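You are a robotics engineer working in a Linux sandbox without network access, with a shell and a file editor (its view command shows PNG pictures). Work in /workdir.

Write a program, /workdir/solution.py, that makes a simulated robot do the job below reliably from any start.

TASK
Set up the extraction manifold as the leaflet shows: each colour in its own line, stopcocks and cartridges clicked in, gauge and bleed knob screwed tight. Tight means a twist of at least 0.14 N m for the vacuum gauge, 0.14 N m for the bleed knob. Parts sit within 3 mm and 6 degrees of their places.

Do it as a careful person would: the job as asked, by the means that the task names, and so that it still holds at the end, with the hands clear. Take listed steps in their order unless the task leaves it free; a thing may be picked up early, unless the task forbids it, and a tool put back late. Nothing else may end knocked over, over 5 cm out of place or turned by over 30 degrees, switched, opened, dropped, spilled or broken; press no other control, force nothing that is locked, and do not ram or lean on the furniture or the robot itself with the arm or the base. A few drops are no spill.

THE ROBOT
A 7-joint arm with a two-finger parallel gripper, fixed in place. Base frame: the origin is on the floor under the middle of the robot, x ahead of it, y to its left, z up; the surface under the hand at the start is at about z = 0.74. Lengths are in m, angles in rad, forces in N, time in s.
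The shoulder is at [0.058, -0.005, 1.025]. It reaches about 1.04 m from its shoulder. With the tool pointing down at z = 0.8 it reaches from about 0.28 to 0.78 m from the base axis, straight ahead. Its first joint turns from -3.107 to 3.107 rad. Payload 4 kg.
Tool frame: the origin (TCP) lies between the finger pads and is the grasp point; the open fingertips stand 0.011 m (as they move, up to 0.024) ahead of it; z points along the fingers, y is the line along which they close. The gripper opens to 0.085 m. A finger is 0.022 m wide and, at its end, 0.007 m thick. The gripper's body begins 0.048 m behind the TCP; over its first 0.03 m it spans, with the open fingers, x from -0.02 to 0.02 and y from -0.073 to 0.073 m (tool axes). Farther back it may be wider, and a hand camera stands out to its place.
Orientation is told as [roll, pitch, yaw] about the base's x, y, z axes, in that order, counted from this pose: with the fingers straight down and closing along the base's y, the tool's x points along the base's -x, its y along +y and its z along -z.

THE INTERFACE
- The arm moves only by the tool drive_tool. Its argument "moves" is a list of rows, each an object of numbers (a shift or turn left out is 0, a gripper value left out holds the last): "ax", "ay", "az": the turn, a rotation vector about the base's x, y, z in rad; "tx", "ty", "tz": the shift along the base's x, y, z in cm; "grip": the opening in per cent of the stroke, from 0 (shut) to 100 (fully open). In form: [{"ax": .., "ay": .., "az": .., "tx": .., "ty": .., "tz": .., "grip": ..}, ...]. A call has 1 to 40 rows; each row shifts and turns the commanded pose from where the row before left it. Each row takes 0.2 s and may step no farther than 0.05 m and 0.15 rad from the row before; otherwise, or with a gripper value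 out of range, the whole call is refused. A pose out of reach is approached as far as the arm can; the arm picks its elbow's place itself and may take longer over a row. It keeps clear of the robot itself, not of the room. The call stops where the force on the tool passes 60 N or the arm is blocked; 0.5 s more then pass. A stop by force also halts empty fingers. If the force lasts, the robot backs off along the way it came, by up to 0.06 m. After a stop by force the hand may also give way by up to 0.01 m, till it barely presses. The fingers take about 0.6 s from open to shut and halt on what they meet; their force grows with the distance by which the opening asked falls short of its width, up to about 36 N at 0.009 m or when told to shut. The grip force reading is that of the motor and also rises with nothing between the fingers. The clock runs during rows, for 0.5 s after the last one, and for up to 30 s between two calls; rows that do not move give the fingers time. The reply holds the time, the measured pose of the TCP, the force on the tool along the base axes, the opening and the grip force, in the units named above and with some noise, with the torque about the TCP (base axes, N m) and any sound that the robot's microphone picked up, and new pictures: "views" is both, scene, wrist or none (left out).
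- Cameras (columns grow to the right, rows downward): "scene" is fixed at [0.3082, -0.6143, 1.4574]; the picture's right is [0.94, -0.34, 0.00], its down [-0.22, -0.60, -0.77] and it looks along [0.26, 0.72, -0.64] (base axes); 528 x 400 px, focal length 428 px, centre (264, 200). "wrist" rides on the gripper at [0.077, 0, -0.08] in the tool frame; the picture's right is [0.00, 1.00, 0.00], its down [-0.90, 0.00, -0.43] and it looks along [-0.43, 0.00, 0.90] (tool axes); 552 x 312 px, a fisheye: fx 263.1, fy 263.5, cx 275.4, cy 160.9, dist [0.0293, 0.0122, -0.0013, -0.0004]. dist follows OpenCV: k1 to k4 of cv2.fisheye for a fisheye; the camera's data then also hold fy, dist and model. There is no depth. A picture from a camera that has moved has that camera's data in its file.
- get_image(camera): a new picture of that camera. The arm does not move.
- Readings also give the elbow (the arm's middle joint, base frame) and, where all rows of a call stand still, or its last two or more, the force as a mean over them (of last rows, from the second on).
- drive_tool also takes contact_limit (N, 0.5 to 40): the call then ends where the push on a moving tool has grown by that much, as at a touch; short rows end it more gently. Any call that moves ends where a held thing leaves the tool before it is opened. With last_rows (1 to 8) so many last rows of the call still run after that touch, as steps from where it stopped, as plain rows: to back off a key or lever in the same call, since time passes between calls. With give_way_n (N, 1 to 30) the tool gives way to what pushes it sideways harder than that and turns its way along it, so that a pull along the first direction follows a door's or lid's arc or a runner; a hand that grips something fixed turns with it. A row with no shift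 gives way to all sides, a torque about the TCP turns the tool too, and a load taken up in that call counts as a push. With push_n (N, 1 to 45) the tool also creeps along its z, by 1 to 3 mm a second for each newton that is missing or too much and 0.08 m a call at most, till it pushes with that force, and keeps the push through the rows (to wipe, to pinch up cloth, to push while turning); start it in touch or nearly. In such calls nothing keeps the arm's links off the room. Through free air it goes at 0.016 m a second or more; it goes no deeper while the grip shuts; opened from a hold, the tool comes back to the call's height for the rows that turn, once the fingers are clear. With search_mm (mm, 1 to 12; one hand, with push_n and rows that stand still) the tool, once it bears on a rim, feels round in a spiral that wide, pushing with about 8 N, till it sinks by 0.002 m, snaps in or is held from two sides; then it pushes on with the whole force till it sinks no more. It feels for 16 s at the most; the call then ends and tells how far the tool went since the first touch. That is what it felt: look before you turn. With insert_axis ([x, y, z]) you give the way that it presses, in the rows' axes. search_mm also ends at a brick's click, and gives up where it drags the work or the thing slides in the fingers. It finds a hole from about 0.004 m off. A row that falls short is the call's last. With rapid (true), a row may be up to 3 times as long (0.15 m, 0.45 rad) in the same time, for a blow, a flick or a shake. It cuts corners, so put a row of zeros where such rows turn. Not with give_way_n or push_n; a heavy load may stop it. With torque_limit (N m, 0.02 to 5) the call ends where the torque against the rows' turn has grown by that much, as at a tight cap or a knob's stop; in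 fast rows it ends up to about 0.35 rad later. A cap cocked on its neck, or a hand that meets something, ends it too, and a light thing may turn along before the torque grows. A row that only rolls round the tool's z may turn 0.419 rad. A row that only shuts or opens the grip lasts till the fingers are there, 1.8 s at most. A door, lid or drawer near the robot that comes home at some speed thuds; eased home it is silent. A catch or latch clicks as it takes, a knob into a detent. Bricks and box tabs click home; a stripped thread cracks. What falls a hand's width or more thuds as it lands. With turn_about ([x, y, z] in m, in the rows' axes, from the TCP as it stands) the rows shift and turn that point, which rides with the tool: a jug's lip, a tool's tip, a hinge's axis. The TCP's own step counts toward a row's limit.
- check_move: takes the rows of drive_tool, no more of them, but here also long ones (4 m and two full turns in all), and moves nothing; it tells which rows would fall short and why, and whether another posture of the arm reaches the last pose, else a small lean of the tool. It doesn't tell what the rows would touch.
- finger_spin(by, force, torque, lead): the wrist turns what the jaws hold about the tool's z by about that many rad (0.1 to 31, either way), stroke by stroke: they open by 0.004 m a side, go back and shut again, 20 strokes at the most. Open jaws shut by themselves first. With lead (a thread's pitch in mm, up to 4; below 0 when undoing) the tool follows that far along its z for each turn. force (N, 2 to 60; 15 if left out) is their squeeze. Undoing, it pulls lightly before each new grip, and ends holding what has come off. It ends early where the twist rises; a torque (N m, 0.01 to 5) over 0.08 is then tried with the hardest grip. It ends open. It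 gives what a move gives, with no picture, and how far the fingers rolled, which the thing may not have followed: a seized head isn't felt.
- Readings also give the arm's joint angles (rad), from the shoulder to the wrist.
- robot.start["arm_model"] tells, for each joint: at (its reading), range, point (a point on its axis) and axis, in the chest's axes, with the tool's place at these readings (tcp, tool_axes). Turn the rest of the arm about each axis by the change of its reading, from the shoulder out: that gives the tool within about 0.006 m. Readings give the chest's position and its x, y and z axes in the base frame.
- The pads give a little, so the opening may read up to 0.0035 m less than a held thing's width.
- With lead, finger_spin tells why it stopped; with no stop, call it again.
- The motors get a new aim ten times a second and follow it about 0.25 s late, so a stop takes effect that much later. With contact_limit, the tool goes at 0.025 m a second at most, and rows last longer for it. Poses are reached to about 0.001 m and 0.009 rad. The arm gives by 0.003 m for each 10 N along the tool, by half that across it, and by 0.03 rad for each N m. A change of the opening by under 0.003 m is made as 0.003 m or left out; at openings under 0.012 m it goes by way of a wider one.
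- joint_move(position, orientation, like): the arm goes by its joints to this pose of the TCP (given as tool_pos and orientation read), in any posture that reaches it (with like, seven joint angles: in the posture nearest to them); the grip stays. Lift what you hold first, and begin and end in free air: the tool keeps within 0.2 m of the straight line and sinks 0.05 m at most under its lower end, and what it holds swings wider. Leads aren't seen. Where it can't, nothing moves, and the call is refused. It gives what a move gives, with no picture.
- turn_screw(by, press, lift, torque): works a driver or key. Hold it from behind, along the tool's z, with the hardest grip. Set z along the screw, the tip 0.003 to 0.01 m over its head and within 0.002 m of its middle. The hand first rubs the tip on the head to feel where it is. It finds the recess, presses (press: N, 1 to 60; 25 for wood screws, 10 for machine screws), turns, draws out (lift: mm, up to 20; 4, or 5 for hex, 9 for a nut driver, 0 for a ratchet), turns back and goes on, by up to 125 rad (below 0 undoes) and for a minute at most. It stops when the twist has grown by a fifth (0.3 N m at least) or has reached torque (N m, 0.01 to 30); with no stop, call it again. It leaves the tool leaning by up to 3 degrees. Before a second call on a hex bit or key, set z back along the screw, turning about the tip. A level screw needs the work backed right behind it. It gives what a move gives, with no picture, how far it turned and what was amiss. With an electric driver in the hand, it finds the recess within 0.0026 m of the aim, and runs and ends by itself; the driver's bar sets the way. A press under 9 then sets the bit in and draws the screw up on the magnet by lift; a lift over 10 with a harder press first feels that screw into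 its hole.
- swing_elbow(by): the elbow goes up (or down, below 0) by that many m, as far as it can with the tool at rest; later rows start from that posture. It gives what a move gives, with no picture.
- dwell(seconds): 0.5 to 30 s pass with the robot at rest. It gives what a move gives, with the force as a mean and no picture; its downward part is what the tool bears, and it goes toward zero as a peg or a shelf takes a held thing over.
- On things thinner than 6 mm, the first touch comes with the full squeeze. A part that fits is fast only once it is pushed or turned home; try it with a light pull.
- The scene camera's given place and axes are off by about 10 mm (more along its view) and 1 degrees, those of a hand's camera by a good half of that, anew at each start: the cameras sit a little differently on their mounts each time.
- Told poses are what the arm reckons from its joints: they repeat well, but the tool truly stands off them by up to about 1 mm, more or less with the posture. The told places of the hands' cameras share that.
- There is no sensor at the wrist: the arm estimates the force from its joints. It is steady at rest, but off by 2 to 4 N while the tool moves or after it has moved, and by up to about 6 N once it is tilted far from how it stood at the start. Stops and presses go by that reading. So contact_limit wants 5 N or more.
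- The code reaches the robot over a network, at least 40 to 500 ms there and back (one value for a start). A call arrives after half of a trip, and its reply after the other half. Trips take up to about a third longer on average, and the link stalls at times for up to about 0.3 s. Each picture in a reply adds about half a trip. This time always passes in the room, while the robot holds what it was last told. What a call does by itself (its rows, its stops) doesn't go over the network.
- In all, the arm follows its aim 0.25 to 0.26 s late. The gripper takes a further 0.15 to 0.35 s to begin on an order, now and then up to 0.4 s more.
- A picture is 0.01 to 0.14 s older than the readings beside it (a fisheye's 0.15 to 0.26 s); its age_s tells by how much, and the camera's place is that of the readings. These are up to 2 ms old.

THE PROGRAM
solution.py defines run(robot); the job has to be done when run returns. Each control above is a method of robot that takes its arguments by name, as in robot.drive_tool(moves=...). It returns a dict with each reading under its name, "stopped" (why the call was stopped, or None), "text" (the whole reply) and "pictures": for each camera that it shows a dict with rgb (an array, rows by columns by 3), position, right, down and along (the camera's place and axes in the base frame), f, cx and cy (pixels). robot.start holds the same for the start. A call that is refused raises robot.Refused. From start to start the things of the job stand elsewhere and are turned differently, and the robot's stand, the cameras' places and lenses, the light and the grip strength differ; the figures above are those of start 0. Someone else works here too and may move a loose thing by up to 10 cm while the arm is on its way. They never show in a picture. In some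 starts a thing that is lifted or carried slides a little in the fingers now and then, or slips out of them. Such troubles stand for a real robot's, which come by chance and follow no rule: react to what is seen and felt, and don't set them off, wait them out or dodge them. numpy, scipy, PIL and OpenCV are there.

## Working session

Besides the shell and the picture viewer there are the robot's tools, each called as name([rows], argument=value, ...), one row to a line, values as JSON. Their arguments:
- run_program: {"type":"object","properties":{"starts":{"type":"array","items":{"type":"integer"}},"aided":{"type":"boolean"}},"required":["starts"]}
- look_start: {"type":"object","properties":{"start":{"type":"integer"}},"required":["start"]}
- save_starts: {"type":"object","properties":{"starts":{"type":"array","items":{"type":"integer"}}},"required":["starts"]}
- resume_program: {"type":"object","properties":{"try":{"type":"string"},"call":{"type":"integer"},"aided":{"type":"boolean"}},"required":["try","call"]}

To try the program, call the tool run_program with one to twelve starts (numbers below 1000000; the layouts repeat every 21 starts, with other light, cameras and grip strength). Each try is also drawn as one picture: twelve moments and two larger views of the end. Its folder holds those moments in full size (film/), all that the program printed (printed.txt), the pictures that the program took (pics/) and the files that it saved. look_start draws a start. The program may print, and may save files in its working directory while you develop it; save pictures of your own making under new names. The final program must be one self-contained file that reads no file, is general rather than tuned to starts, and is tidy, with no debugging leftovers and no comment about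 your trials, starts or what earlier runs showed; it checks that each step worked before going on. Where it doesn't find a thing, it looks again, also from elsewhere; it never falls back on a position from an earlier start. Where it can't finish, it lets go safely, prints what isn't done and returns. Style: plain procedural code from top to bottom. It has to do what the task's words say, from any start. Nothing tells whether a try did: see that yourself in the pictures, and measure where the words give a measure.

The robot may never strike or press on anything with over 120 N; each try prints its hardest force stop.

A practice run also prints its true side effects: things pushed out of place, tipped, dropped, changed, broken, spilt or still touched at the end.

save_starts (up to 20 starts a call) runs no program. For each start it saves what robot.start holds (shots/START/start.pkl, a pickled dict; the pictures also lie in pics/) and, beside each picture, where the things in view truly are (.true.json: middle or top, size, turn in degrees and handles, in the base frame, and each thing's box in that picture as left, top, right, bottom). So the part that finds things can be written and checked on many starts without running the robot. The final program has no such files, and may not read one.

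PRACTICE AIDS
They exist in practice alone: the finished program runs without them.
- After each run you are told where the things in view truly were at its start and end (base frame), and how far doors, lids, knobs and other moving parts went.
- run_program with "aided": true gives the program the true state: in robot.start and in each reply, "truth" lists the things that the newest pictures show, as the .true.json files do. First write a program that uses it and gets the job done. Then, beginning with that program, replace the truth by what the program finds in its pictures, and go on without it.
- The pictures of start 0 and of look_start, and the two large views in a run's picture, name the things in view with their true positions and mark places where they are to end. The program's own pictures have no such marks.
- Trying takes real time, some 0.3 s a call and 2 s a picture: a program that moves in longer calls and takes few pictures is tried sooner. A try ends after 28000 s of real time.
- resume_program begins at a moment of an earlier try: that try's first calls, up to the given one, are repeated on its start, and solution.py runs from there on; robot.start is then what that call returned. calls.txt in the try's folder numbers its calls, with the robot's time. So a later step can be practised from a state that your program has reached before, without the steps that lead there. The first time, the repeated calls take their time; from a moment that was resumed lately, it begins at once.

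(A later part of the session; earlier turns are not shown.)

```bash
cd /workdir && cat src/d_motion.py src/e_things.py
```

```text
# ---------------------------------------------------------------- the arm

DOWN = np.diag([-1.0, 1, -1, 1])
SHOULDER = np.array([0.06, 0, 1.0248])
UPPER_ARM, FOREARM, WRIST_TO_TCP = 0.4207, 0.3144, 0.3095
LIMITS = np.array([3.05, 2.2, 3.05, 2.53, 3.05, 2.04, 3.05])

# The robot, its last readings, and what is known of the things. Filled by run().
state = {}


def posture(T):
    """Joint angles that put the tool at T with the elbow up."""
    wrist = T[:3, 3] - WRIST_TO_TCP * T[:3, 2] - SHOULDER
    bend = np.arccos(np.clip((wrist @ wrist - UPPER_ARM ** 2 - FOREARM ** 2) / (2 * UPPER_ARM * FOREARM), -1, 1))
    turn = np.arctan2(wrist[1], wrist[0])
    lean = np.arctan2(np.hypot(*wrist[:2]), wrist[2]) - np.arctan2(FOREARM * np.sin(bend), UPPER_ARM + FOREARM * np.cos(bend))
    M = inverse(pose(yaw=turn, pitch=lean + bend)) @ T @ pose(yaw=np.pi)
    twist, nod, roll = -np.arctan2(M[1, 2], M[0, 2]), np.arccos(np.clip(M[2, 2], -1, 1)), -np.arctan2(M[2, 1], -M[2, 0])
    both = (np.array([turn, lean, 0, bend, twist, nod, roll]),
            np.array([turn, lean, 0, bend, wrap(twist + np.pi), -nod, wrap(roll + np.pi)]))
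    return max(both, key=lambda joints: min(leeway(joints), 0.3) - 0.05 * abs(joints[4]))


def leeway(joints):
    """How far the joints are from their limits and the elbow from straight."""
    return min((LIMITS - abs(joints)).min(), joints[3] - 0.2)


def tool_at(joints):
    elbow = pose(*SHOULDER, *joints[:2]) @ pose(z=UPPER_ARM, yaw=-joints[2], pitch=joints[3])
    wrist = elbow @ pose(z=FOREARM, yaw=-joints[4], pitch=joints[5])
    return wrist @ pose(z=WRIST_TO_TCP, yaw=np.pi - joints[6])


def within_reach(T):
    """T, drawn in toward the robot as far as the arm needs."""
    wrist = T[:3, 3] - WRIST_TO_TCP * T[:3, 2] - SHOULDER
    allowed = np.sqrt(max(0.729 ** 2 - wrist[2] ** 2, 0))
    return pose(*wrist[:2] * min(allowed / np.hypot(*wrist[:2]) - 1, 0)) @ T


def note(reply):
    """Takes over a reply's readings."""
    tool = pose(*reply["tool_pos"])
    tool[:3, :3] = Rotation.from_euler("xyz", reply["orientation"]).as_matrix()
    state.update(tool=tool @ DOWN, gap=reply["finger_gap"], joints=np.array(reply["joint angles"]))
    if state["held"]:
        if "left the tool" in (reply["stopped"] or "") or state["gap"] < PARTS[state["held"][0]].width - 0.003:
            state["held"] = None
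            raise Stuck("it slipped out of the fingers")
        state["things"][state["held"]] = state["tool"] @ state["hold"]
    return reply


def call(control, **arguments):
    return note(getattr(state["robot"], control)(**arguments))


def move(*goals, step=0.04, gap=None, **options):
    """Drives the tool in straight lines through the goals."""
    rows, here = [], state["tool"]
    for goal in goals:
        change = np.r_[goal[:3, 3] - here[:3, 3], unscrew(goal @ inverse(here))[3:]]
        count = int(max(1, np.ceil(np.linalg.norm(change[:3]) / step), np.ceil(np.linalg.norm(change[3:]) / 0.14)))
        change = change * [100, 100, 100, 1, 1, 1] / count
        rows += [dict(zip(("tx", "ty", "tz", "ax", "ay", "az"), change.tolist())) for _ in range(count)]
        here = goal
    if gap is not None:
        rows[0]["grip"] = min(100 * gap / OPEN, 100)
    for first in range(0, len(rows), 40):
        reply = call("drive_tool", moves=rows[first:first + 40], **options)
        if reply["stopped"]:
            break
    return reply


def jaws(gap):
    return call("drive_tool", moves=[{"grip": float(np.clip(100 * gap / OPEN, 0, 100))}])


def photograph():
    """A picture from the hand camera, with the arm at rest."""
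    raw = call("drive_tool", moves=[{}], views="wrist")["pictures"]["wrist"]
    picture = develop(raw, state["tool"], state["gap"])
    picture["pose"] = picture["told"] @ state["mount"]
    trace_picture(picture)  #DBG
    return picture


# ---------------------------------------------------------------- keeping clear

def called(name):
    return name[0] if len(name) == 1 else f"{name[0]} of the {COLOURS[name[1]]} line"


def others(*names):
    """The shapes of all known things but these, where they are."""
    return [placed(shape_of(*name), T) for name, T in state["things"].items() if name not in names]


def obstacles(*names):
    shape = joined(others(*names) + [solids(state["room"])])
    return picked(shape, shape[1].min(1) > 0.0003)


def outside_of(name):
    """Points all over a thing, in its own frame, without margins."""
    shape = shape_of(*name)
    return np.insert(np.concatenate([surface(*piece[:3], 0.012) for piece in zip(*shape)]), 3, 0, axis=1)


def laden_hand():
    """The hand as it is, with what it holds."""
    body = hand(round(state["gap"], 3))
    if state["held"]:
        body = np.r_[body, np.insert(apply(state["hold"], outside_of(state["held"])[:, :3]), 3, 0, axis=1)]
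    return body


def clearance(body, T, shape):
    return (distances(shape, apply(T, body[:, :3])) - body[:, 3]).min()


def ease(T, rise=0.03):
    """How well the arm can work at T and a little above: about 0.5 at best, minus infinity if not at all."""
    joints = posture(T)
    room = min(leeway(joints), leeway(posture(raised(T, rise))))
    if room < 0.05 or T[2, 2] > -0.55:
        return -np.inf
    return 0.5 * min(room / 0.45, 1) - 0.6 * np.arccos(min(-T[2, 2], 1)) - 0.02 * abs(joints[6]) - max(0.3 - abs(joints[5]), 0)


def crowding(T, gap, shape):
    """How tight it is for the hand to come down to T: from 0 to 1, infinity if it would touch."""
    least = 0.015
    for height in (0, 0.012, 0.03, 0.06):
        least = min(least, clearance(hand(round(gap, 3)), raised(T, height), shape))
        if least < 0.001:
            return np.inf
    return 1 - np.sqrt(least / 0.015)


def best_of(options, loss):
    """Of the options (merit, item), the one whose merit is highest after its item's loss."""
    best = (-np.inf, None)
    for merit, item in sorted(options, key=lambda option: -option[0]):
        if merit > best[0]:
            best = max(best, (merit - loss(item), item), key=lambda option: option[0])
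    return best


def ascent(T, level):
    """Poses from T up to a level, drawing in where the arm can't reach."""
    rise = level - T[2, 3]
    return [within_reach(raised(T, height)) for height in np.linspace(0, rise, int(np.ceil(rise / 0.035)) + 1)[1:]] \
        if rise > 0.002 else []


def travel(goal):
    """Takes the hand, with what it holds, up, across and down to the goal."""
    body, shape, start = laden_hand(), obstacles(state["held"]), state["tool"]
    wanted = min(clearance(body, start, shape), clearance(body, goal, shape), 0.02) - 0.002
    if abs(posture(goal) - posture(start)).max() < 0.35 and abs(posture(goal) - state["joints"]).max() < 0.7 and all(
            clearance(body, start @ screw(share * unscrew(inverse(start) @ goal)), shape) > wanted
            for share in np.linspace(0, 1, 8)):
        return arrived(move(goal), goal)
    routes = []
    for level in np.arange(min(start[2, 3], goal[2, 3]), 1.2, 0.025):
        up, down = ascent(start, level), ascent(goal, level)
        first, last = ([start] + up)[-1], ([goal] + down)[-1]
        begin = state["joints"] + (posture(first) - posture(start)) * [1, 1, 0, 1, 0, 0, 0]
        begin[5] -= np.cos(begin[4]) * (begin - state["joints"])[[1, 3]].sum()
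        error = first[:3, 3] - tool_at(begin)[:3, 3]
        across = [pose(*(1 - share) * error) @ tool_at(begin + share * (posture(last) - begin))
                  for share in np.linspace(0, 1, 21)]
        margin = min([clearance(body, T, shape) - 0.022 for T in across]
                     + [clearance(body, T, shape) - min(wanted, 0.002) for T in up + down])
        routes.append((min(margin, 0), -level, up, across, down))
        if margin >= 0:
            break
    _, _, up, across, down = max(routes, key=lambda route: route[:2])
    trace_route(routes)  #DBG
    if up:
        arrived(move(*up), up[-1])
    swing(across)
    if down:
        arrived(move(*down[-2::-1], goal), goal)


def swing(path):
    """Goes to the path's end by the joints or, where that is refused, along the path."""
    goal = path[-1]
    orientation = Rotation.from_matrix((goal @ DOWN)[:3, :3]).as_euler("xyz")
    try:
        reply = call("joint_move", position=goal[:3, 3].tolist(), orientation=orientation.tolist(), like=posture(goal).tolist())
    except state["robot"].Refused:
        trace("   REFUSED", state["tool"][:3, 3], state["joints"], goal[:3, 3], posture(goal))  #DBG
        reply = move(*path[1:])
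    arrived(reply, goal)


def arrived(reply, goal, within=0.01):
    if apart(state["tool"], goal) > within:
        raise Stuck(f"the arm stopped short ({reply['stopped']})")


def view_pose(point, distance, yaw, lean):
    """The tool's pose from which the camera looks at the point."""
    return pose(*point, yaw, lean) @ DOWN @ pose(*-(CAMERA + distance * SIGHT))


def look_at(point, distance, yaw=np.pi, lean=0.0):
    """A picture of the point from about that distance and lean, the yaw counted from the point's bearing."""
    body, shape, options = laden_hand(), obstacles(state["held"]), []
    for more, turn, tip in itertools.product((0, 0.03, 0.07, 0.12), (0, -0.3, 0.3, -0.8, 0.8), (0, 0.3, 0.6)):
        T = within_reach(view_pose(point, distance + more, np.arctan2(point[1], point[0]) + yaw + turn, lean + tip))
        off = np.linalg.norm(np.cross(point - apply(T, CAMERA), T[:3, :3] @ SIGHT))
        options.append((min(ease(T, 0), -1) - 10 * (more + off) - abs(turn) - tip, T))
    _, T = best_of(options, lambda T: 0 if clearance(body, T, shape) > 0.025 else np.inf)
    if T is None:
        raise Stuck("there is no room to look")
    travel(T)
    return photograph()


# ---------------------------------------------------------------- knowing where things are

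SEEN = 0.3      # the share of its edges that a thing shows at least


def family(name):
    """A thing and all that stands in or on it."""
    return [name] + [kin for part, host in state["on"].items() if host == name for kin in family(part)]


def figure(name):
    """The shape of a thing's family, in the thing's own frame."""
    back = inverse(state["things"][name])
    return joined([placed(shape_of(*kin), back @ state["things"][kin]) for kin in family(name)])


def shift(name, T):
    change = T @ inverse(state["things"][name])
    for kin in family(name):
        state["things"][kin] = change @ state["things"][kin]


def confirmed(name, pictures):
    """Whether the pictures show the thing near its known pose, which is then corrected."""
    T, share = recognise(name[0], shape_of(*name), state["things"][name], pictures, others(name))
    trace_fit("confirm", name, T, share, pictures)  #DBG
    if share > SEEN:
        shift(name, T)
    return share > SEEN


def overhead(x, y):
    """A picture straight down from high over the table."""
    travel(within_reach(view_pose((x, y, TABLE), 0.4, np.pi, 0.447)))
    return photograph()


def overview():
    """Pictures of all the table."""
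    rows = (0.40, 0.57, 0.74)
    return [overhead(x, state["end"] - 0.17 - 0.23 * column) for column in range(4) for x in rows[::(-1) ** column]]


def seek(name, pictures, low, high):
    """Takes the likeliest place in an area for the thing's, and gives the share of its edges that show there."""
    known = name in state["things"]
    T, share = find(name[0], figure(name) if known else shape_of(*name), pictures,
                    np.maximum(low, state["area"][0]), np.minimum(high, state["area"][1]), others(*family(name)))
    trace_fit("seek", name, T, share, pictures)  #DBG
    if T is None:
        raise Stuck(f"the {called(name)} can't be seen")
    if known:
        shift(name, T)
    state["things"][name] = T
    return share


def recheck(name, picture, point):
    """Corrects a thing's pose a little about a point, if enough of the thing shows in the picture."""
    T, shape, blockers = state["things"][name], shape_of(*name), others(name)
    if len(measure(picture, placed(shape, T), 1.5, blockers)[0]) > 50:
        T, share = fit(shape, T, [picture], (0.0005, 0.0005, 0, 0, 0, 0.002), pose(*point), blockers)
        trace_fit("recheck", name, T, share, [picture])  #DBG
        if share < SEEN:
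            raise Stuck(f"the {called(name)} isn't where it was")
        shift(name, T)


def locate(name):
    """Makes sure of a thing's pose by two close looks, which it gives. Searches for the thing if it is gone."""
    base = name
    while base in state["on"]:
        base = state["on"][base]
    for extent in (0.2, 2.0, 2.0, None):
        point = middle_of(name[0], state["things"][name])
        if name[0] in HEIGHT:
            pictures = [look_at(point, 0.17, yaw, 0.1) for yaw in (2.3, -2.3)]
        else:
            across = yaw_of(state["things"][name]) - np.arctan2(point[1], point[0])
            pictures = [look_at(point, 0.23, across + side, 0) for side in (np.pi / 2, -np.pi / 2)]
        if confirmed(name, pictures[1:]) and confirmed(name, pictures):
            return pictures
        if extent:
            point[2] = TABLE
            pictures = overview() if extent > 1 else [look_at(point, 0.36, yaw, 0.3) for yaw in (-1.9, np.pi, 1.9)]
            seek(base, pictures, point[:2] - extent, point[:2] + extent)
    raise Stuck(f"the {called(name)} can't be found")


def explore():
    """Finds the table's ends and gives pictures of all of it. A shelf stands beyond its left end."""
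    pictures = []
    for y in (-0.1, 0.1, 0.3, 0.5):
        pictures.append(overhead(0.45, y))
        end = state["end"] = table_edge(pictures, (0.36, -0.3), (0.6, 0.8), 1, 1)
        if end is not None:
            break
    else:
        raise Stuck("the table's end can't be seen")
    state["room"].append(box(0, 1.2, end + 0.02, end + 0.5, 0, 2, PLAIN))
    pictures = overview()
    front = table_edge(pictures, (0.1, -0.3), (0.5, 0.2), 0, -1)
    if front is None:
        raise Stuck("the table's front can't be seen")
    state["room"].append(box(front + 0.68, front + 1, -1, 1, 0, 2, PLAIN))
    state["area"] = np.array([[front + 0.02, end - 1.1], [front + 0.66, end - 0.01]])
    trace("table", front, end)  #DBG
    return pictures


def calibrate(pictures, close):
    """Learns from pictures of the lid how the camera sits on its mount."""
    lid = state["things"]["lid",]
    state["mount"], share = calibrated(close + best_views(pictures, lid[:3, 3], 4 if close else 7), shape_of("lid"), lid)
    for picture in pictures + close:
        picture["pose"] = picture["told"] @ state["mount"]
    trace("mount", unscrew(state["mount"]) * 1000, share)  #DBG
    return share


def sort_rack():
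    """Tells which colour stands in which place of the rack."""
    name, things = ("full rack",), state["things"]
    pictures = locate(name)
    rack = things["rack",] = things.pop(name)
    for kind, row in ROWS.items():
        shares = [[settle(kind, shape_of(kind, line), rack @ pose(x, row, 0.004), pictures, [])[1] for x in SLOTS]
                  for line in range(4)]
        order = max(itertools.permutations(range(4)), key=lambda order: np.array(shares)[range(4), order].sum())
        trace(kind, order, np.round(shares, 2).tolist())  #DBG
        for line, slot in enumerate(order):
            things[kind, line], state["on"][kind, line] = rack @ pose(SLOTS[slot], row, 0.004), ("rack",)


def survey():
    """Calibrates the camera and finds all things."""
    large = [("lid",), ("carrier",), ("chamber",), ("leaflet",), ("apparatus",), ("full rack",), ("holder",)]
    pictures = explore()
    for _ in range(3):
        state["things"] = {}
        seek(("lid",), pictures, *state["area"])
        calibrate(pictures, [])
        for name in large:
            seek(name, pictures, *state["area"])
        close = locate(("lid",))
        point = middle_of("lid", state["things"]["lid",])
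        close += [look_at(point, 0.18, yaw, lean) for yaw, lean in ((0.55, 0), (2.3, 0), (np.pi, 0.6), (-2.3, 0), (-0.55, 0))]
        if calibrate(pictures, close) > 0.5:
            break
        pictures = overview()
    else:
        raise Stuck("the camera can't be calibrated")
    for name in large:
        confirmed(name, pictures)
    for name in [("stopcock", line) for line in range(4)] + [("gauge",), ("bleed knob",)] + [("cup", line) for line in range(4)]:
        seek(name, pictures + close, *state["area"])
    sort_rack()
```

```bash
cd /workdir && cat src/f_job.py src/z_debug.py build.py
```

```text
# ---------------------------------------------------------------- taking hold

TURNS = np.arange(24) * np.pi / 12
Grip = collections.namedtuple("Grip", "tool width final drawback")


def heading_of(T):
    """Where a lying thing's top points, or how a standing thing is turned."""
    return yaw_of(T) if stands(T) else np.arctan2(T[1, 2], T[0, 2])


def grips(kind, T):
    """The ways to hold a part that is at T. From the final ones it can be set upright."""
    part = PARTS[kind]
    if stands(T):
        return [Grip(pose(*apply(T, [0, 0, part.level + 0.009 * lean * (kind == "lid")]), yaw, lean)
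                     @ DOWN @ pose(z=-fingertip(part.width)), part.width, True, 0)
                for lean in ((0,) if kind in STUDS else (0, 0.15, 0.3, 0.45, 0.6)) for yaw in TURNS]

    def skimming(level, width, turn, lean, final, drawback):
        """The pads' lowest corners just clear the table, at this level of the part."""
        corner = pose(*apply(T, [0, 0, level])[:2], TABLE + 0.0012, heading_of(T) + turn, lean)
        return Grip(corner @ DOWN @ pose(np.copysign(0.011, lean), 0, -fingertip(width)), width, final, drawback)

    hub, middle = 0.0335 if kind == "stopcock" else part.level + 0.003, HEIGHT[kind] / 2
    ways = [skimming(hub, part.width, 0, 0.785, True, 0), skimming(hub - 0.0024, part.width, 0, 0.96, True, 0.1),
            skimming(hub + 0.013, part.width, 0, 0, False, 0), skimming(hub - 0.009, part.width, np.pi, 0, False, 0)]
    for side, lean in itertools.product((1, -1), (0, 0.4, -0.4, 0.785, -0.785)):
        offset = side * np.copysign(0.011, lean) * (1 - abs(lean) / 0.785)
        ways.append(skimming(middle + offset, max(part.width, 0.0205), (1 - side) * np.pi / 2, lean, False, 0.4))
        if kind == "stopcock":
            way = skimming(middle, HEIGHT[kind], side * np.pi / 2, lean, False, 0.6)
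            ways.append(way._replace(tool=pose(*apply(pose(yaw=heading_of(T) + np.pi / 2), [offset, 0, 0])) @ way.tool))
    return ways


def seat_of(name):
    part = PARTS[name[0]]
    x, y = STUDS.get(name[0], (LINES[name[1]] if len(name) > 1 else 0, 0))
    return state["things"][part.host,] @ pose(x, y, part.height)


def placing(name, hold):
    """The merit and the tool's pose of the best way to set a part in from this hold."""
    part, shape = PARTS[name[0]], obstacles(name)
    goals = [seat_of(name) @ pose(yaw=turn) @ inverse(hold) for turn in (TURNS if name[0] in HEIGHT else [0])]
    return best_of([(ease(T, part.depth + 0.03), T) for T in goals], lambda T: crowding(T, part.width + 0.01, shape))


def choose_grip(name):
    """The number of the best grip, and whether the part has to be put aside and taken again after it."""
    T, shape, onward = state["things"][name], obstacles(name), {}
    ways = grips(name[0], T)

    def loss(option):
        number, aside = option
        tight, hold = crowding(ways[number].tool, ways[number].width + 0.011, shape), inverse(ways[number].tool) @ T
        if aside or tight == np.inf:
            return tight
        key = round(hold[0, 2], 1) if name[0] in HEIGHT else number
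        if key not in onward:
            onward[key] = placing(name, hold)[0]
        return tight + 0.5 - onward[key]

    merits = [ease(way.tool, 0.06) - way.drawback for way in ways]
    options = [(merit, (number, False)) for number, merit in enumerate(merits) if ways[number].final]
    options += [(merit - 3, (number, True)) for number, merit in enumerate(merits)]
    merit, option = best_of(options, loss)
    trace("grip", name, option, merit)  #DBG
    if option is None:
        raise Stuck("there is no room to take hold of it")
    return option


def take(name):
    """Picks a part up. Gives whether it has to be put aside and taken again."""
    kind, things = name[0], state["things"]
    for _ in range(4):
        pictures = locate(name)
        planned, (number, aside) = things[name], choose_grip(name)
        way = grips(kind, planned)[number]
        jaws(max(way.width + 0.011, 0.045))
        travel(raised(way.tool, 0.06))
        pictures.append(photograph())
        if confirmed(name, pictures[2:]) and confirmed(name, pictures) and apart(planned, things[name]) < 0.005:
            break
    else:
        raise Stuck("it looks different from each side")
    way = grips(kind, things[name])[number]
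    move(raised(way.tool, 0.04), gap=way.width + 0.011)
    move(raised(way.tool, 0.025))
    arrived(move(way.tool, step=0.005, contact_limit=8), way.tool, 0.003)
    jaws(way.width - 0.005 if kind == "cup" or aside else 0)
    trace_grasp(name, way)  #DBG
    if not PARTS[kind].width - 0.003 < state["gap"] < way.width + 0.003:
        raise Stuck("the fingers missed it")
    hold = inverse(state["tool"]) @ things[name]
    if way.final:
        hold = screw([0, 0, 0, *np.cross(hold[:3, 2], hold[:3, 2] * [1, 0, 1])]) @ hold
        hold[1, 3] = 0
    state["on"].pop(name, None)
    state.update(held=name, hold=hold, origin=state["tool"] @ hold)
    move(*ascent(state["tool"], state["tool"][2, 3] + 0.05), step=0.02)
    return aside


def let_go():
    """Opens the fingers and draws them up."""
    state["held"] = None
    jaws(state["gap"] + 0.01)
    move(*ascent(state["tool"], state["tool"][2, 3] + 0.04), step=0.02)


def put_down(T):
    """Lowers the held part till it rests, about at T, and lets go."""
    goal = T @ inverse(state["hold"])
    travel(raised(goal, 0.05))
    move(raised(goal, -0.001), step=0.005, contact_limit=6)
    let_go()


def put_aside(name):
    """Puts the held part where it is easy to take again."""
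    shape, body, back = obstacles(name), outside_of(name), inverse(state["hold"])
    rest = inverse(pose(*middle_of(name[0], state["origin"])[:2], 0, heading_of(state["origin"]))) @ state["origin"]
    options = []
    for x, y in itertools.product(*(np.arange(a + 0.04, b - 0.04, 0.03) for a, b in state["area"].T)):
        for turn in (np.pi, np.pi + 0.7, np.pi - 0.7) if 0.4 < np.hypot(x, y) < 0.75 else ():
            T = pose(x, y, 0, np.arctan2(y, x) + turn) @ rest
            room = clearance(body, T, picked(shape, shape[0][:, 2, 3] > TABLE))
            if room > 0.015:
                options.append((ease(T @ back) + ease(grips(name[0], T)[0].tool, 0.06) + 30 * room - apart(T, state["origin"]), T))
    _, T = best_of(options, lambda T: crowding(T @ back, state["gap"] + 0.01, shape)
                   + crowding(grips(name[0], T)[0].tool, 0.045, shape))
    if T is None:
        raise Stuck("there is no room to put it aside")
    put_down(T)


# ---------------------------------------------------------------- setting in

def regard_hold(picture):
    """Corrects how the held part sits in the fingers. Gives whether the picture shows it there."""
    name, tool = state["held"], state["tool"]
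    frame = pose(*apply(tool, [0, 0, 0.015]), yaw_of(tool))
    spreads = (0.001, 0.0004, 0.003, 0, 0.01, 0 if name[0] in HEIGHT and name[0] != "stopcock" else 0.1)
    T, share = fit(shape_of(*name), state["things"][name], [picture], spreads, frame, others(name))
    trace_fit("hold", name, T, share, [picture])  #DBG
    if share > SEEN:
        state["things"][name], state["hold"] = T, inverse(tool) @ T
    return share > SEEN


def lined_up(name):
    """The tool's pose that brings the held part to its seat; a round part keeps its turn."""
    seat = seat_of(name)
    if name[0] in HEIGHT:
        seat = seat @ pose(yaw=yaw_of(inverse(seat) @ state["things"][name]))
    return seat @ inverse(state["hold"])


def set_in(name):
    """Lowers the held part into its seat, looking at both on the way."""
    part = PARTS[name[0]]
    _, goal = placing(name, state["hold"])
    if goal is None:
        raise Stuck("there is no room to set it in")
    travel(raised(goal, part.depth + 0.03))
    for nudge in ((0, 0), (0, 0), (0.0015, 0), (-0.0015, 0), (0, 0.0015), (0, -0.0015)):
        for height in (0.007, 0.004):
            picture = photograph()
            recheck((part.host,), picture, seat_of(name)[:3, 3])
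            regard_hold(picture)
            goal = lined_up(name) @ pose(*nudge)
            move(raised(goal, part.depth + height), step=0.01)
        if part.depth > 0.02:
            move(raised(goal, 0.008), step=0.005, contact_limit=6)
        reply = move(raised(goal, -0.009), step=0.002, contact_limit=6)
        left = state["tool"][2, 3] - goal[2, 3]
        trace_seat(name, left, reply)  #DBG
        if reply["stopped"] and (clicks() if name[0] == "cartridge" else left < max(part.depth / 2, 0.003)):
            state["on"][name] = (part.host,)
            return
        move(raised(goal, part.depth + 0.02), step=0.01)
    raise Stuck("it doesn't go in")


def clicks():
    """Pushes the held part down firmly. Gives whether it clicked."""
    reply = move(raised(state["tool"], -0.03), step=0.0015, contact_limit=26)
    trace_reply("push", reply)  #DBG
    return "snap" in reply["text"]


def handle_error(name):
    """How far a stopcock in its port has to be turned for its handle to face the front.

    The handle shows best from behind it on either side, against the white lid.
    """
    things, shape, point = state["things"], shape_of(*name), middle_of("stopcock", seat_of(name))
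    behind = yaw_of(things[name]) - np.pi / 2 - np.arctan2(point[1], point[0])
    pictures = [look_at(point, 0.15, behind + side, -0.1) for side in (1.1, -1.1)]
    recheck(("lid",), pictures[1], point)
    if not confirmed(name, pictures):
        raise Stuck("it didn't stay in its port")

    def agreement(turn):
        turned = placed(shape, things[name] @ pose(yaw=turn))
        _, offsets, _, found = joined([measure(picture, turned, 1.5, others(name)) for picture in pictures])
        return np.sum(found * np.exp(-offsets ** 2) - 0.3)

    rough = max(np.arange(-np.pi, np.pi, 0.06), key=agreement)
    things[name] = things[name] @ pose(yaw=max(rough + np.arange(-0.06, 0.061, 0.01), key=agreement))
    trace_fit("handle", name, things[name], 1, pictures, seat_of(name))  #DBG
    return wrap(yaw_of(seat_of(name)) - yaw_of(things[name]))


def click_stopcock(name):
    """Turns a stopcock that stands loose in its port till its handle faces the front, and clicks it in."""
    part = PARTS["stopcock"]

    def above(yaw):
        return pose(*apply(seat_of(name), [0, 0, part.level]), yaw) @ DOWN @ pose(z=-fingertip(part.width))

    def sweep(yaw):
        return posture(above(yaw + error))[6] - posture(above(yaw))[6]

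    for _ in range(4):
        error, shape = handle_error(name), obstacles(name)
        _, first = best_of([(ease(above(yaw)) + ease(above(yaw + error)) - 0.2 * abs(sweep(yaw)), yaw) for yaw in TURNS],
                           lambda yaw: crowding(above(yaw), part.width + 0.011, shape))
        if first is None:
            raise Stuck("there is no room to turn it")
        jaws(part.width + 0.011)
        travel(raised(above(first), 0.025))
        arrived(move(above(first), step=0.005, contact_limit=8), above(first), 0.003)
        jaws(0)
        state.update(held=name, hold=inverse(state["tool"]) @ seat_of(name) @ pose(yaw=-error))
        move(*[above(first + share * sweep(first)) for share in (0.25, 0.5, 0.75, 1)][0 if abs(error) > 0.1 else 3:])
        if abs(error) < 0.1 and clicks():
            return
        let_go()
    raise Stuck("it doesn't click in")


def screw_tight():
    """Screws the held part down till the twist is well over what is asked."""
    state["held"] = None
    for _ in range(8):
        reply = call("finger_spin", by=12, force=20, torque=0.2, lead=1.25)
        trace_reply("spin", reply)  #DBG
        if "rose to the torque" in (reply["stopped"] or ""):
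            return
    raise Stuck("it doesn't get tight")


def sits(name):
    """Whether a look shows the part in its place. What it shows is kept."""
    kind, things = name[0], state["things"]
    home = raised(seat_of(name), {"bleed knob": -0.0092, "gauge": -0.0045, "stopcock": -0.001}.get(kind, 0))
    point = middle_of(kind, home)
    for yaw in (np.pi, 2.0):
        picture = look_at(point, 0.17 if kind in HEIGHT else 0.23, yaw, 0.1)
        recheck((PARTS[kind].host,), picture, point)
        home = raised(seat_of(name), home[2, 3] - seat_of(name)[2, 3])
        T, share = fit(shape_of(*name), home, [picture], (0.001, 0.001, 0.001, 0.003, 0.003, 0.02), pose(*point), others(name))
        trace_fit("sits", name, T, share, [picture], home)  #DBG
        if share > SEEN and apart(T, home) < 0.003:
            things[name] = raised(T, home[2, 3] - T[2, 3])
            return True
    return False


def install(name):
    """Brings a part to its place and makes it fast; starts over where that goes wrong."""
    kind, reason = name[0], "there is no hold from which to set it in"
    for _ in range(6):
        try:
            if state["held"] and kind not in HEIGHT:
                put_down(state["origin"])
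            if state["held"] or kind not in HEIGHT:
                locate((PARTS[kind].host,))
            if not state["held"] and take(name):
                put_aside(name)
                continue
            set_in(name)
            if kind == "stopcock":
                let_go()
                click_stopcock(name)
            if kind in STUDS:
                screw_tight()
            let_go()
            if sits(name):
                return
            raise Stuck("it doesn't sit in its place")
        except Stuck as trouble:
            reason = trouble
            trace("TROUBLE", name, trouble)  #DBG
            if not state["held"] or name in state["on"]:
                let_go()
    raise Stuck(f"{called(name)}: {reason}")


# ---------------------------------------------------------------- the job

def run(robot):
    state.update(robot=robot, things={}, on={}, held=None, mount=np.eye(4),
                 room=[box(0.2, 1.2, -1, 1, 0.6, TABLE - 0.008, PLAIN)])
    note(robot.start)
    steps = [("carrier",)] + [("tube", line) for line in range(4)] + [("lid",), ("bleed knob",), ("gauge",)]
    steps += [(kind, line) for kind in ("stopcock", "cartridge", "cup") for line in range(4)]
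    try:
        survey()
        while steps:
            trace_step(steps)  #DBG
            install(steps[0])
            steps.pop(0)
        print("The manifold is set up.")
    except (Stuck, robot.Refused) as trouble:
        print(f"Stopped at: {trouble}. Not done: {', '.join(map(called, steps))}.")
        if state["held"]:
            put_down(state["origin"])


# ---- development only
import pickle, time, traceback, base64
np.set_printoptions(precision=2, suppress=True, linewidth=200)
DBG = dict(calls=0, pics=0, clock=0, truth=[], fits=[], snaps={}, t0=time.process_time())
LOG = open("log.txt", "w")
def fmt(a): return f"{a:.3f}" if isinstance(a, (float, np.floating)) else str(a)
def short(name): return name[0] + (str(name[1]) if len(name) > 1 else "")
def trace(tag, *args): print(f"[{DBG['calls']} {DBG['clock']:.0f}s cpu{time.process_time() - DBG['t0']:.0f}] {tag}", *map(fmt, args), file=LOG, flush=True)
_note = note
def note(reply):
    DBG["clock"] = reply["clock"]; DBG["truth"] = reply.get("truth") or DBG["truth"]; DBG["reply"] = reply
    if "heard" in reply["text"]: trace("   HEARD", [l for l in reply["text"].split("\n") if "heard" in l])
    if reply["stopped"] and "as much as was asked" not in reply["stopped"] and "torque asked" not in reply["stopped"]: trace("   STOP", reply["stopped"][:150], reply["ft_force"])
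    return _note(reply)
def call(control, **arguments):
    reply = getattr(state["robot"], control)(**arguments)
    DBG["calls"] += 1
    return note(reply)
def trace_picture(p):
    DBG["pics"] += 1; p["id"] = DBG["pics"]; p["gap"] = state["gap"]; p["truth"] = DBG["reply"].get("truth", [])
def trace_route(routes):
    m = max(r[0] for r in routes)
    if m < 0: trace("   ROUTE margin", m)
TN = {"chamber": "vacuum chamber", "carrier": "carrier", "lid": "lid", "tube": "collection", "cartridge": "cartridge", "stopcock": "stopcock", "cup": "cup"}
def truth_error(name, T, truth):
    mid = apply(T, {"chamber": [.0315, .01, .054], "stopcock": [0, -.0035, .0175], "carrier": [0, 0, .043], "lid": [0, 0, .0205]}.get(name[0], [0, 0, HEIGHT.get(name[0], 0) / 2]))
    c = [t for t in truth if TN.get(name[0], "?") in t["name"]]
    if not c: return ""
    t = min(c, key=lambda t: np.linalg.norm(mid - t["centre"]))
    if np.linalg.norm(mid - t["centre"]) > .025: return "T:none"
    s = "T:" + ",".join("%.1f" % v for v in (mid - t["centre"]) * 1000)
    if name[0] in ("chamber", "carrier", "lid", "stopcock"):
        s += " %.1fdeg" % np.degrees(wrap((yaw_of(T) if stands(T) else heading_of(T) + np.pi / 2) - np.radians(t["yaw"])))
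    return s + (" tilt%d" % t["tilt"] if t["tilt"] else "")
def trace_fit(tag, name, T, share, pictures, ref=None):
    ref = state["things"].get(name) if ref is None else ref
    if T is None: return trace("  " + tag, short(name), "none")
    d = "" if ref is None else "d " + ",".join("%.1f" % v for v in (T[:3, 3] - ref[:3, 3]) * 1000) + " r " + ",".join("%.1f" % v for v in np.degrees(unscrew(T @ inverse(ref))[3:]))
    ps = best_views(pictures, middle_of(name[0], T), 3) or pictures
    if tag == "seek": d += " at %.3f %.3f %.3f %d%s" % (*T[:3, 3], np.degrees(heading_of(T)), "" if stands(T) else " lying")
    trace("  " + tag, "#%d" % len(DBG["fits"]), short(name), "%.2f" % share, d, truth_error(name, T, ps[0]["truth"]) if ps else "")
    DBG["fits"].append(dict(tag=tag, name=name, T=T, share=share, ref=ref, things=dict(state["things"]), truth=ps[0]["truth"] if ps else [], pics=[(p["id"], p["gap"], p["pose"], p["tool"]) for p in ps]))
def trace_grasp(name, way): trace("  grasp", short(name), "gap %.4f" % state["gap"], "force", DBG["reply"]["grip_force"], "off", (state["tool"][:3, 3] - way.tool[:3, 3]) * 1000)
def trace_seat(name, left, reply): trace("  seat", short(name), "left %.1f" % (left * 1000), "F", reply["ft_force"], "touch" if reply["stopped"] else "free")
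def trace_reply(tag, r): trace("  " + tag, r["tool_pos"], r["ft_force"], r["finger_gap"], r.get("fingers rolled", ""), (r["stopped"] or "")[:60])
def trace_step(steps):
    trace("STEP", short(steps[0]))
    DBG["snaps"][DBG["calls"]] = pickle.dumps((list(steps), {k: v for k, v in state.items() if k != "robot"}))
_run = run
_print = print
def print(*a, **k):
    if "file" in k: return _print(*a, **k)
    trace("SAID", *a); _print(str(a[0])[:110])
def run(robot):
    try: _run(robot)
    except Exception: trace("CRASH", traceback.format_exc()); print(traceback.format_exc()[-300:])
    finally:
        pickle.dump(dict(fits=DBG["fits"], snaps=DBG["snaps"]), open("debug.pkl", "wb")); trace("END pics", DBG["pics"])
import sys,glob
final='final' in sys.argv
out=''
for f in sorted(glob.glob('/workdir/src/*.py')):
    if final and 'debug' in f: continue
    out+=''.join(l for l in open(f) if not(final and '#DBG' in l))
open('/workdir/solution.py','w').write(out); compile(out,'s','exec'); print(len(out.split('\n')),'lines')
```

```bash
cd /workdir && cat ed.py lg.py vf.py tune.py t14.py; ls runs
```

```text
def sub(f,a,b):
    f='/workdir/src/'+f+'.py'; s=open(f).read(); assert s.count(a)==1,(f,a,s.count(a)); open(f,'w').write(s.replace(a,b))
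def cut(f,a,b,new):
    """replace from the text a up to (not including) the text b"""
    f='/workdir/src/'+f+'.py'; s=open(f).read(); i=s.index(a); j=s.index(b,i+1) if b else len(s); open(f,'w').write(s[:i]+new+s[j:])
# lg.py RUN : summary of the logs;  lg.py RUN_startS FROM TO : lines between calls
import sys,glob,re
def clean(l): return re.sub(r' \d+s cpu\d+\] +',' ',l.rstrip()).lstrip('[')[:170]
if len(sys.argv)>2:
    for l in open(f'/workdir/runs/{sys.argv[1]}/log.txt'):
        m=re.match(r'\[(\d+) ',l)
        if m and int(sys.argv[2])<=int(m[1])<=int(sys.argv[3]) and (len(sys.argv)<5 or re.search(sys.argv[4],l)): print(clean(l))
    sys.exit()
for d in sorted(glob.glob(f'/workdir/runs/{sys.argv[1]}*')):
    print('==',d.split('/')[-1]); out=[]; L=open(d+'/log.txt').read().split('\n'); ref=0
    for l in L:
        m=re.search(r'(confirm|recheck|hold|sits|seek) #\d+ (\D+?)\d? (\d\.\d\d)',l)
        if 'REFUSED' in l: ref+=1
        elif re.search(r'TROUBLE|STOP|CRASH|SAID|ROUTE|thud|crack|slide',l) or l.strip() and not l.startswith('['): out.append(clean(l))
        elif m and float(m[3])<.36 and m[2]!='apparatus': out.append(clean(l))
        elif re.search(r'grip .*True',l): out.append(clean(l))
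        elif 'seat ' in l and (abs(float(re.search(r'left (\S+)',l)[1]))>2.5 and 'cartridge' not in l or 'free' in l): out.append(clean(l))
        elif m and m[1]=='hold' and max(abs(float(v)) for v in re.search(r' d (\S+)',l)[1].split(','))>2.5: out.append(clean(l))
    print('\n'.join(out[:14]+(['... %d more'%(len(out)-14)]+out[-1:] if len(out)>14 else []))); print('refused',ref,L[-2])
# vf.py RUN(_startS) fit numbers...   (n:k = k-th picture; options size=, margin=, cols=)
from dev import *
use('c_search','d_motion')
def load(run):
    d=glob.glob(f'/workdir/runs/{run}*' if '_' not in str(run) else f'/workdir/runs/{run}')[0]
    D=pickle.load(open(d+'/debug.pkl','rb')); D['files']=[f for f in sorted(glob.glob(d+'/pics/*wrist.png'),key=lambda f:int(f.split('/')[-1].split('_')[0]))]; return D
def pics_of(D,n):
    out=[]
    for i,gap,P_,tool in D['fits'][n]['pics']:
        p=pic(D['files'][i],gap); p['pose']=P_; p['tool']=tool; p['fingers']=placed(fingers(gap),tool); p['gap']=gap; out.append(p)
    return out
def blockers_of(f): return [placed(shape_of(*k),T) for k,T in f['things'].items() if k!=f['name']] or []
if __name__=='__main__':
    o=dict(size=320,margin=14,cols=4); o.update({a.split('=')[0]:int(a.split('=')[1]) for a in sys.argv if '=' in a})
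    D=load(sys.argv[1]); ims=[]
    for a in sys.argv[2:]:
        if '=' in a: continue
        n,k=(list(map(int,a.split(':')))+[0])[:2]; f=D['fits'][n]; p=pics_of(D,n)[k]
        ims.append(overlay(p,[placed(shape_of(*f['name']),f['T'])],o['size'],o['margin'],blockers_of(f),'%s %s %s %.2f'%(a,f['tag'],f['name'],f['share'])))
    tile(ims,min(o['cols'],len(ims)))
from vf import *
def refit(f,ps,shape):
    name=f['name']; p=ps[0]; B=blockers_of(f)
    if f['tag']=='hold':
        frame=pose(*apply(p['tool'],[0,0,.015]),yaw_of(p['tool']))
        T,sh=fit(shape,f['T'],ps,(0.001,0.0004,0.003,0,0.01,.1*(name[0]=='stopcock')),frame,B)
    else: T,sh=settle(name[0],shape,f['T'],ps,B)
    _,o,_,fo=joined([measure(q,placed(shape,T),1.5,B) for q in ps])
    return T,sh,np.mean(fo*np.exp(-(o/.7)**2)) if len(o) else 0
def tune(make,params,items,step=.0003,rounds=2):
    def score(ps): return np.mean([refit(f,pp,solids(make(f['name'],*ps)))[2] for f,pp in items])
    best=score(params); print('start',round(best,3))
    for r in range(rounds):
        for i in range(len(params)):
            for s in (step,-step):
                ok=False
                while True:
                    q=list(params); q[i]+=s; v=score(q)
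                    if v>best+.002: best,params,ok=v,q,True
                    else: break
                if ok: break
        print(round(best,3),np.round(params,4).tolist(),flush=True)
    return params
def items_of(runs,kind,tags=('confirm','hold','sits'),least=.3,every=1):
    out=[]
    for r in runs:
        D=load(r); out+=[(D,n) for n,f in enumerate(D['fits']) if f['name'][0]==kind and f['tag'] in tags and f['share']>least]
    return [(D['fits'][n],pics_of(D,n)[:1]) for D,n in out[::every]]
from tune import *
it=items_of(['021'],'gauge')
tune(lambda n,a,b,c,d,e,g:[cylinder(.010,0,.0125,PLAIN),cylinder(a,b,c,DARK),cylinder(a+.0001,c,.0279,PLAIN),disc(d,.028,BRIGHT),disc(e,g,DARK)],[.0199,.0125,.025,.0185,.0016,.0285],it)
it=items_of(['021'],'bleed knob')
tune(lambda n,a,b,c,d:[cylinder(a,0,b,BRASS),cylinder(c,b,d,BRASS)],[.010,.0135,.0135,.0253],it)
ay=pose(yaw=np.pi/2,pitch=np.pi/2)
it=[(f,p) for f,p in items_of(['021'],'stopcock',('confirm','hold'),.48) if not stands(f['T']) or abs(p[0]['tool'][2,2])<.8]; print(len(it))
tune(lambda n,r,z0,z1,h,w,y0,y1,l0,l1,s:[cylinder(.002,0,z0,PALE),cylinder(r,z0,z1,n[1]),cylinder(h,z1,.035,PALE),cylinder(s,y0,0,PALE,frame=pose(z=.0165)@ay),box(-w,w,y1,y0,l0,l1,n[1]),disc(.0022,.035,PLAIN)],[.007,.008,.025,.006,.002,-.0115,-.014,.0095,.0235,.003],it[::2],rounds=1)
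002_start1
003_start12
004_start12
005_start12
006_start12
007_start12
008_start12
009_start12
010_start12
011_start12
012_start12
013_start12
014_start12
015_start12
016_start0
016_start1
016_start10
016_start2
016_start3
016_start4
016_start5
016_start6
016_start7
016_start8
016_start9
017_start11
017_start12
017_start13
017_start14
017_start15
017_start16
017_start17
017_start18
017_start19
018_start0
019_start12
020_start12
021_start12
022_start1
022_start12
022_start2
022_start4
023_start1
023_start2
023_start4
```

```bash
cd /workdir && python3 lg.py 023_start1 0 400 'tube|seek gauge|STEP|TROUBLE' | head -90
```

```text
46 tube (2, 0, 3, 1) [[0.27, 0.39, 0.66, 0.15], [0.74, 0.39, 0.32, 0.15], [0.27, 0.39, 0.32, 0.36], [0.27, 0.72, 0.32, 0.15]]
46 STEP carrier
74 STEP tube0
78 confirm #41 tube0 0.57 d -0.6,-1.8,0.1 r -1.2,0.3,0.0 T:0.8,-1.4,0.1
78 confirm #42 tube0 0.52 d -0.9,0.4,-0.2 r 0.3,0.7,0.0 T:0.4,-1.2,-0.1
78 grip ('tube', 0) (40, False) -0.214
81 confirm #43 tube0 0.52 d 0.3,-0.8,-0.1 r -0.6,-0.4,-0.0 T:0.4,-1.6,-0.2
81 confirm #44 tube0 0.51 d -0.3,0.6,0.0 r 0.5,0.4,0.0 T:0.4,-1.3,-0.2
85 grasp tube0 gap 0.0159 force 32.600 off [-0.94  0.04  0.49]
90 hold #46 tube0 0.75 d 0.8,-1.9,1.0 r -1.0,-0.1,-0.0 T:0.9,-0.6,0.3 tilt1
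92 hold #48 tube0 0.77 d 0.3,-1.3,0.5 r -0.7,-0.1,0.0 T:1.2,-1.3,1.2 tilt1
95 seat tube0 left 1.3 F [0.6, 0.5, 1.0] touch
101 sits #50 tube0 0.54 d -0.0,0.7,-0.7 r -0.1,-0.1,0.0 T:1.1,-0.9,-0.6
101 STEP tube1
107 confirm #51 tube1 0.48 d 0.4,-0.4,0.8 r -0.2,-0.3,-0.0 T:1.1,-0.4,0.8
107 confirm #52 tube1 0.59 d -0.8,2.0,-0.8 r 1.5,0.7,0.0 T:0.7,0.5,-0.0
107 grip ('tube', 1) (61, False) -0.572
112 confirm #53 tube1 0.37 d 0.0,-1.9,0.4 r -1.7,0.3,-0.0 T:1.0,-0.3,0.4
112 confirm #54 tube1 0.55 d -0.5,1.4,-0.6 r 1.3,0.0,0.0 T:0.5,0.2,-0.1
116 grasp tube1 gap 0.0159 force 33.100 off [-0.28  0.25 -0.43]
121 hold #56 tube1 0.55 d 0.5,0.2,2.9 r -0.5,0.2,0.0 T:0.5,-0.2,3.2
123 hold #58 tube1 0.56 d 0.0,0.3,1.7 r -0.1,0.0,0.0 T:0.6,0.6,4.7 tilt1
126 seat tube1 left 4.3 F [-0.9, 1.0, 0.4] touch
132 sits #60 tube1 0.58 d 0.5,-0.2,-0.3 r 0.0,-0.0,0.0 T:0.9,-0.2,-0.3
132 STEP tube2
136 confirm #61 tube2 0.27 d -0.2,0.5,0.0 r 0.2,-0.1,0.0 T:1.0,-0.1,0.0
146 confirm #63 tube2 0.21 d 0.2,0.9,-0.1 r 0.4,0.1,0.0 T:1.0,-0.0,-0.1
174 confirm #65 tube2 0.26 d 0.5,0.5,0.0 r 0.2,-0.0,0.0 T:1.2,-0.3,0.0
202 confirm #67 tube2 0.29 d 0.4,0.3,0.0 r 0.3,-0.1,0.0 T:1.2,-0.4,0.0
202 TROUBLE ('tube', 2) the tube of the green line can't be found
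208 confirm #68 tube2 0.31 d 0.1,0.5,0.0 r 0.2,-0.1,0.0 T:0.9,-0.2,0.0
208 confirm #69 tube2 0.35 d -0.5,-0.9,-0.7 r -0.4,0.3,-0.0 T:0.6,-0.8,-0.7
208 grip ('tube', 2) (38, False) 0.066
211 confirm #70 tube2 0.15 d -0.2,1.6,0.1 r 1.0,0.3,0.0 T:0.6,0.1,-0.5
215 confirm #71 tube2 0.22 d 0.6,0.4,0.1 r 0.3,-0.2,-0.0 T:1.1,-0.5,-0.6
225 confirm #73 tube2 0.20 d 0.2,0.8,0.1 r 0.5,-0.2,-0.0 T:0.8,-0.4,-0.5
253 confirm #75 tube2 0.28 d 0.3,0.2,0.1 r 0.3,-0.1,0.0 T:1.0,-0.7,-0.6
281 confirm #77 tube2 0.25 d 0.0,0.2,0.1 r 0.3,-0.1,-0.0 T:0.9,-0.7,-0.5
281 TROUBLE ('tube', 2) the tube of the green line can't be found
287 confirm #78 tube2 0.20 d -0.1,0.1,0.0 r 0.2,-0.1,0.0 T:0.8,-0.7,-0.7
297 confirm #80 tube2 0.31 d 0.1,0.1,0.1 r 0.1,-0.3,0.0 T:0.6,-0.8,-0.6
297 confirm #81 tube2 0.33 d -0.3,0.1,-0.0 r 0.0,0.3,0.0 T:0.5,-0.8,-0.6
297 grip ('tube', 2) (38, False) 0.067
300 confirm #82 tube2 0.16 d 0.6,0.0,-0.0 r 0.0,-0.1,0.0 T:1.0,-0.7,-0.6
304 confirm #83 tube2 0.26 d 0.5,0.5,0.1 r 0.2,-0.1,0.0 T:0.9,-0.4,-0.5
314 confirm #85 tube2 0.20 d 0.6,0.4,0.0 r 0.1,-0.2,-0.0 T:1.0,-0.3,-0.6
342 confirm #87 tube2 0.33 d 0.2,0.2,0.1 r 0.2,-0.1,0.0 T:0.8,-0.4,-0.5
342 confirm #88 tube2 0.31 d -0.4,-0.8,0.1 r -0.5,0.3,0.0 T:0.6,-0.9,-0.5
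342 grip ('tube', 2) (38, False) 0.065
345 confirm #89 tube2 0.21 d 0.2,0.5,-0.0 r 0.4,-0.1,0.0 T:0.7,-0.6,-0.5
349 confirm #90 tube2 0.27 d 0.4,0.3,0.0 r 0.2,-0.3,-0.0 T:0.8,-0.7,-0.4
359 confirm #92 tube2 0.26 d 0.3,0.5,0.0 r 0.4,-0.2,-0.0 T:0.7,-0.8,-0.4
387 confirm #94 tube2 0.27 d 0.8,1.0,0.0 r 0.6,-0.5,0.0 T:1.0,-0.4,-0.4
```

```bash
cd /workdir && cat dev.py; ls runs/023_start1 | head; ls runs/023_start1/pics | wc -l
```

```text
import glob,json,sys,time,pickle
def use(*names):
    g=sys._getframe(1).f_globals
    for n in names: exec(compile(open(f'/workdir/src/{n}.py').read(),n,'exec'),g)
use('a_shapes','b_vision')
np.set_printoptions(precision=4,suppress=True,linewidth=170)
NOM=np.eye(4); NOM[:3,3]=CAMERA; NOM[:3,:3]=np.array([[0,1,0],[-0.902,0,-0.432],[-0.432,0,0.902]]).T
def pic(f,gap=OPEN,mount=None):
    raw=json.load(open(f.replace('.png','.json'))); raw['rgb']=cv2.imread(f)[:,:,::-1].copy()
    p=develop(raw,np.eye(4),gap); p['tool']=p['told']@inverse(NOM); p['fingers']=placed(fingers(gap),p['tool']); p['rgb']=raw['rgb']
    if mount is not None: p['pose']=p['told']@screw(mount)
    return p
M12=np.load('/workdir/mount12.npy')
def P(run,n,gap=OPEN,mount=M12): return pic(glob.glob(f'/workdir/runs/{run:03d}_*/pics/{n:03d}_wrist.png')[0],gap,mount)
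def overlay(p,shapes,size=400,margin=12,blockers=[],text=''):
    ms=[measure(p,s,1.5,blockers) for s in shapes]; pts=np.concatenate([m[0] for m in ms]); good=np.concatenate([m[3]&(abs(m[1])<.9) for m in ms])
    uv=project(p,pts) if len(pts) else np.array([[0,0],[552,312.]])
    c=(uv.min(0)+uv.max(0))/2; h=np.ptp(uv,axis=0).max()/2+margin; k=size/(2*h)
    A=np.array([[k,0,size/2-k*c[0]],[0,k,size/2-k*c[1]]]); im=cv2.warpAffine(p['rgb'][:,:,::-1].copy(),A,(size,size),flags=cv2.INTER_CUBIC)
    for u,g in zip(uv@A[:,:2].T+A[:,2],good): cv2.circle(im,tuple(u.round().astype(int).tolist()),1,(255,255,0) if g else (255,0,255),-1)
    cv2.putText(im,text,(3,12),0,0.42,(0,0,0),3); cv2.putText(im,text,(3,12),0,0.42,(0,255,255),1)
    return im
def tile(ims,cols,out='/workdir/v/m.png'):
    ims=list(ims)
    while len(ims)%cols: ims.append(np.zeros_like(ims[0]))
    cv2.imwrite(out,np.vstack([np.hstack(ims[i:i+cols]) for i in range(0,len(ims),cols)]))
def lying(x,y,z,hub,roll,mid): return pose(x,y,z,hub,np.pi/2)@pose(z=-mid,yaw=roll)
calls.txt
debug.pkl
film
film.png
log.txt
pics
printed.txt
solution.py
720
```

```bash
cd /workdir && python3 vf.py 023_start1 61 63 70 82 41 53 56 58 size=330 cols=4
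```

```text
(no output)
```

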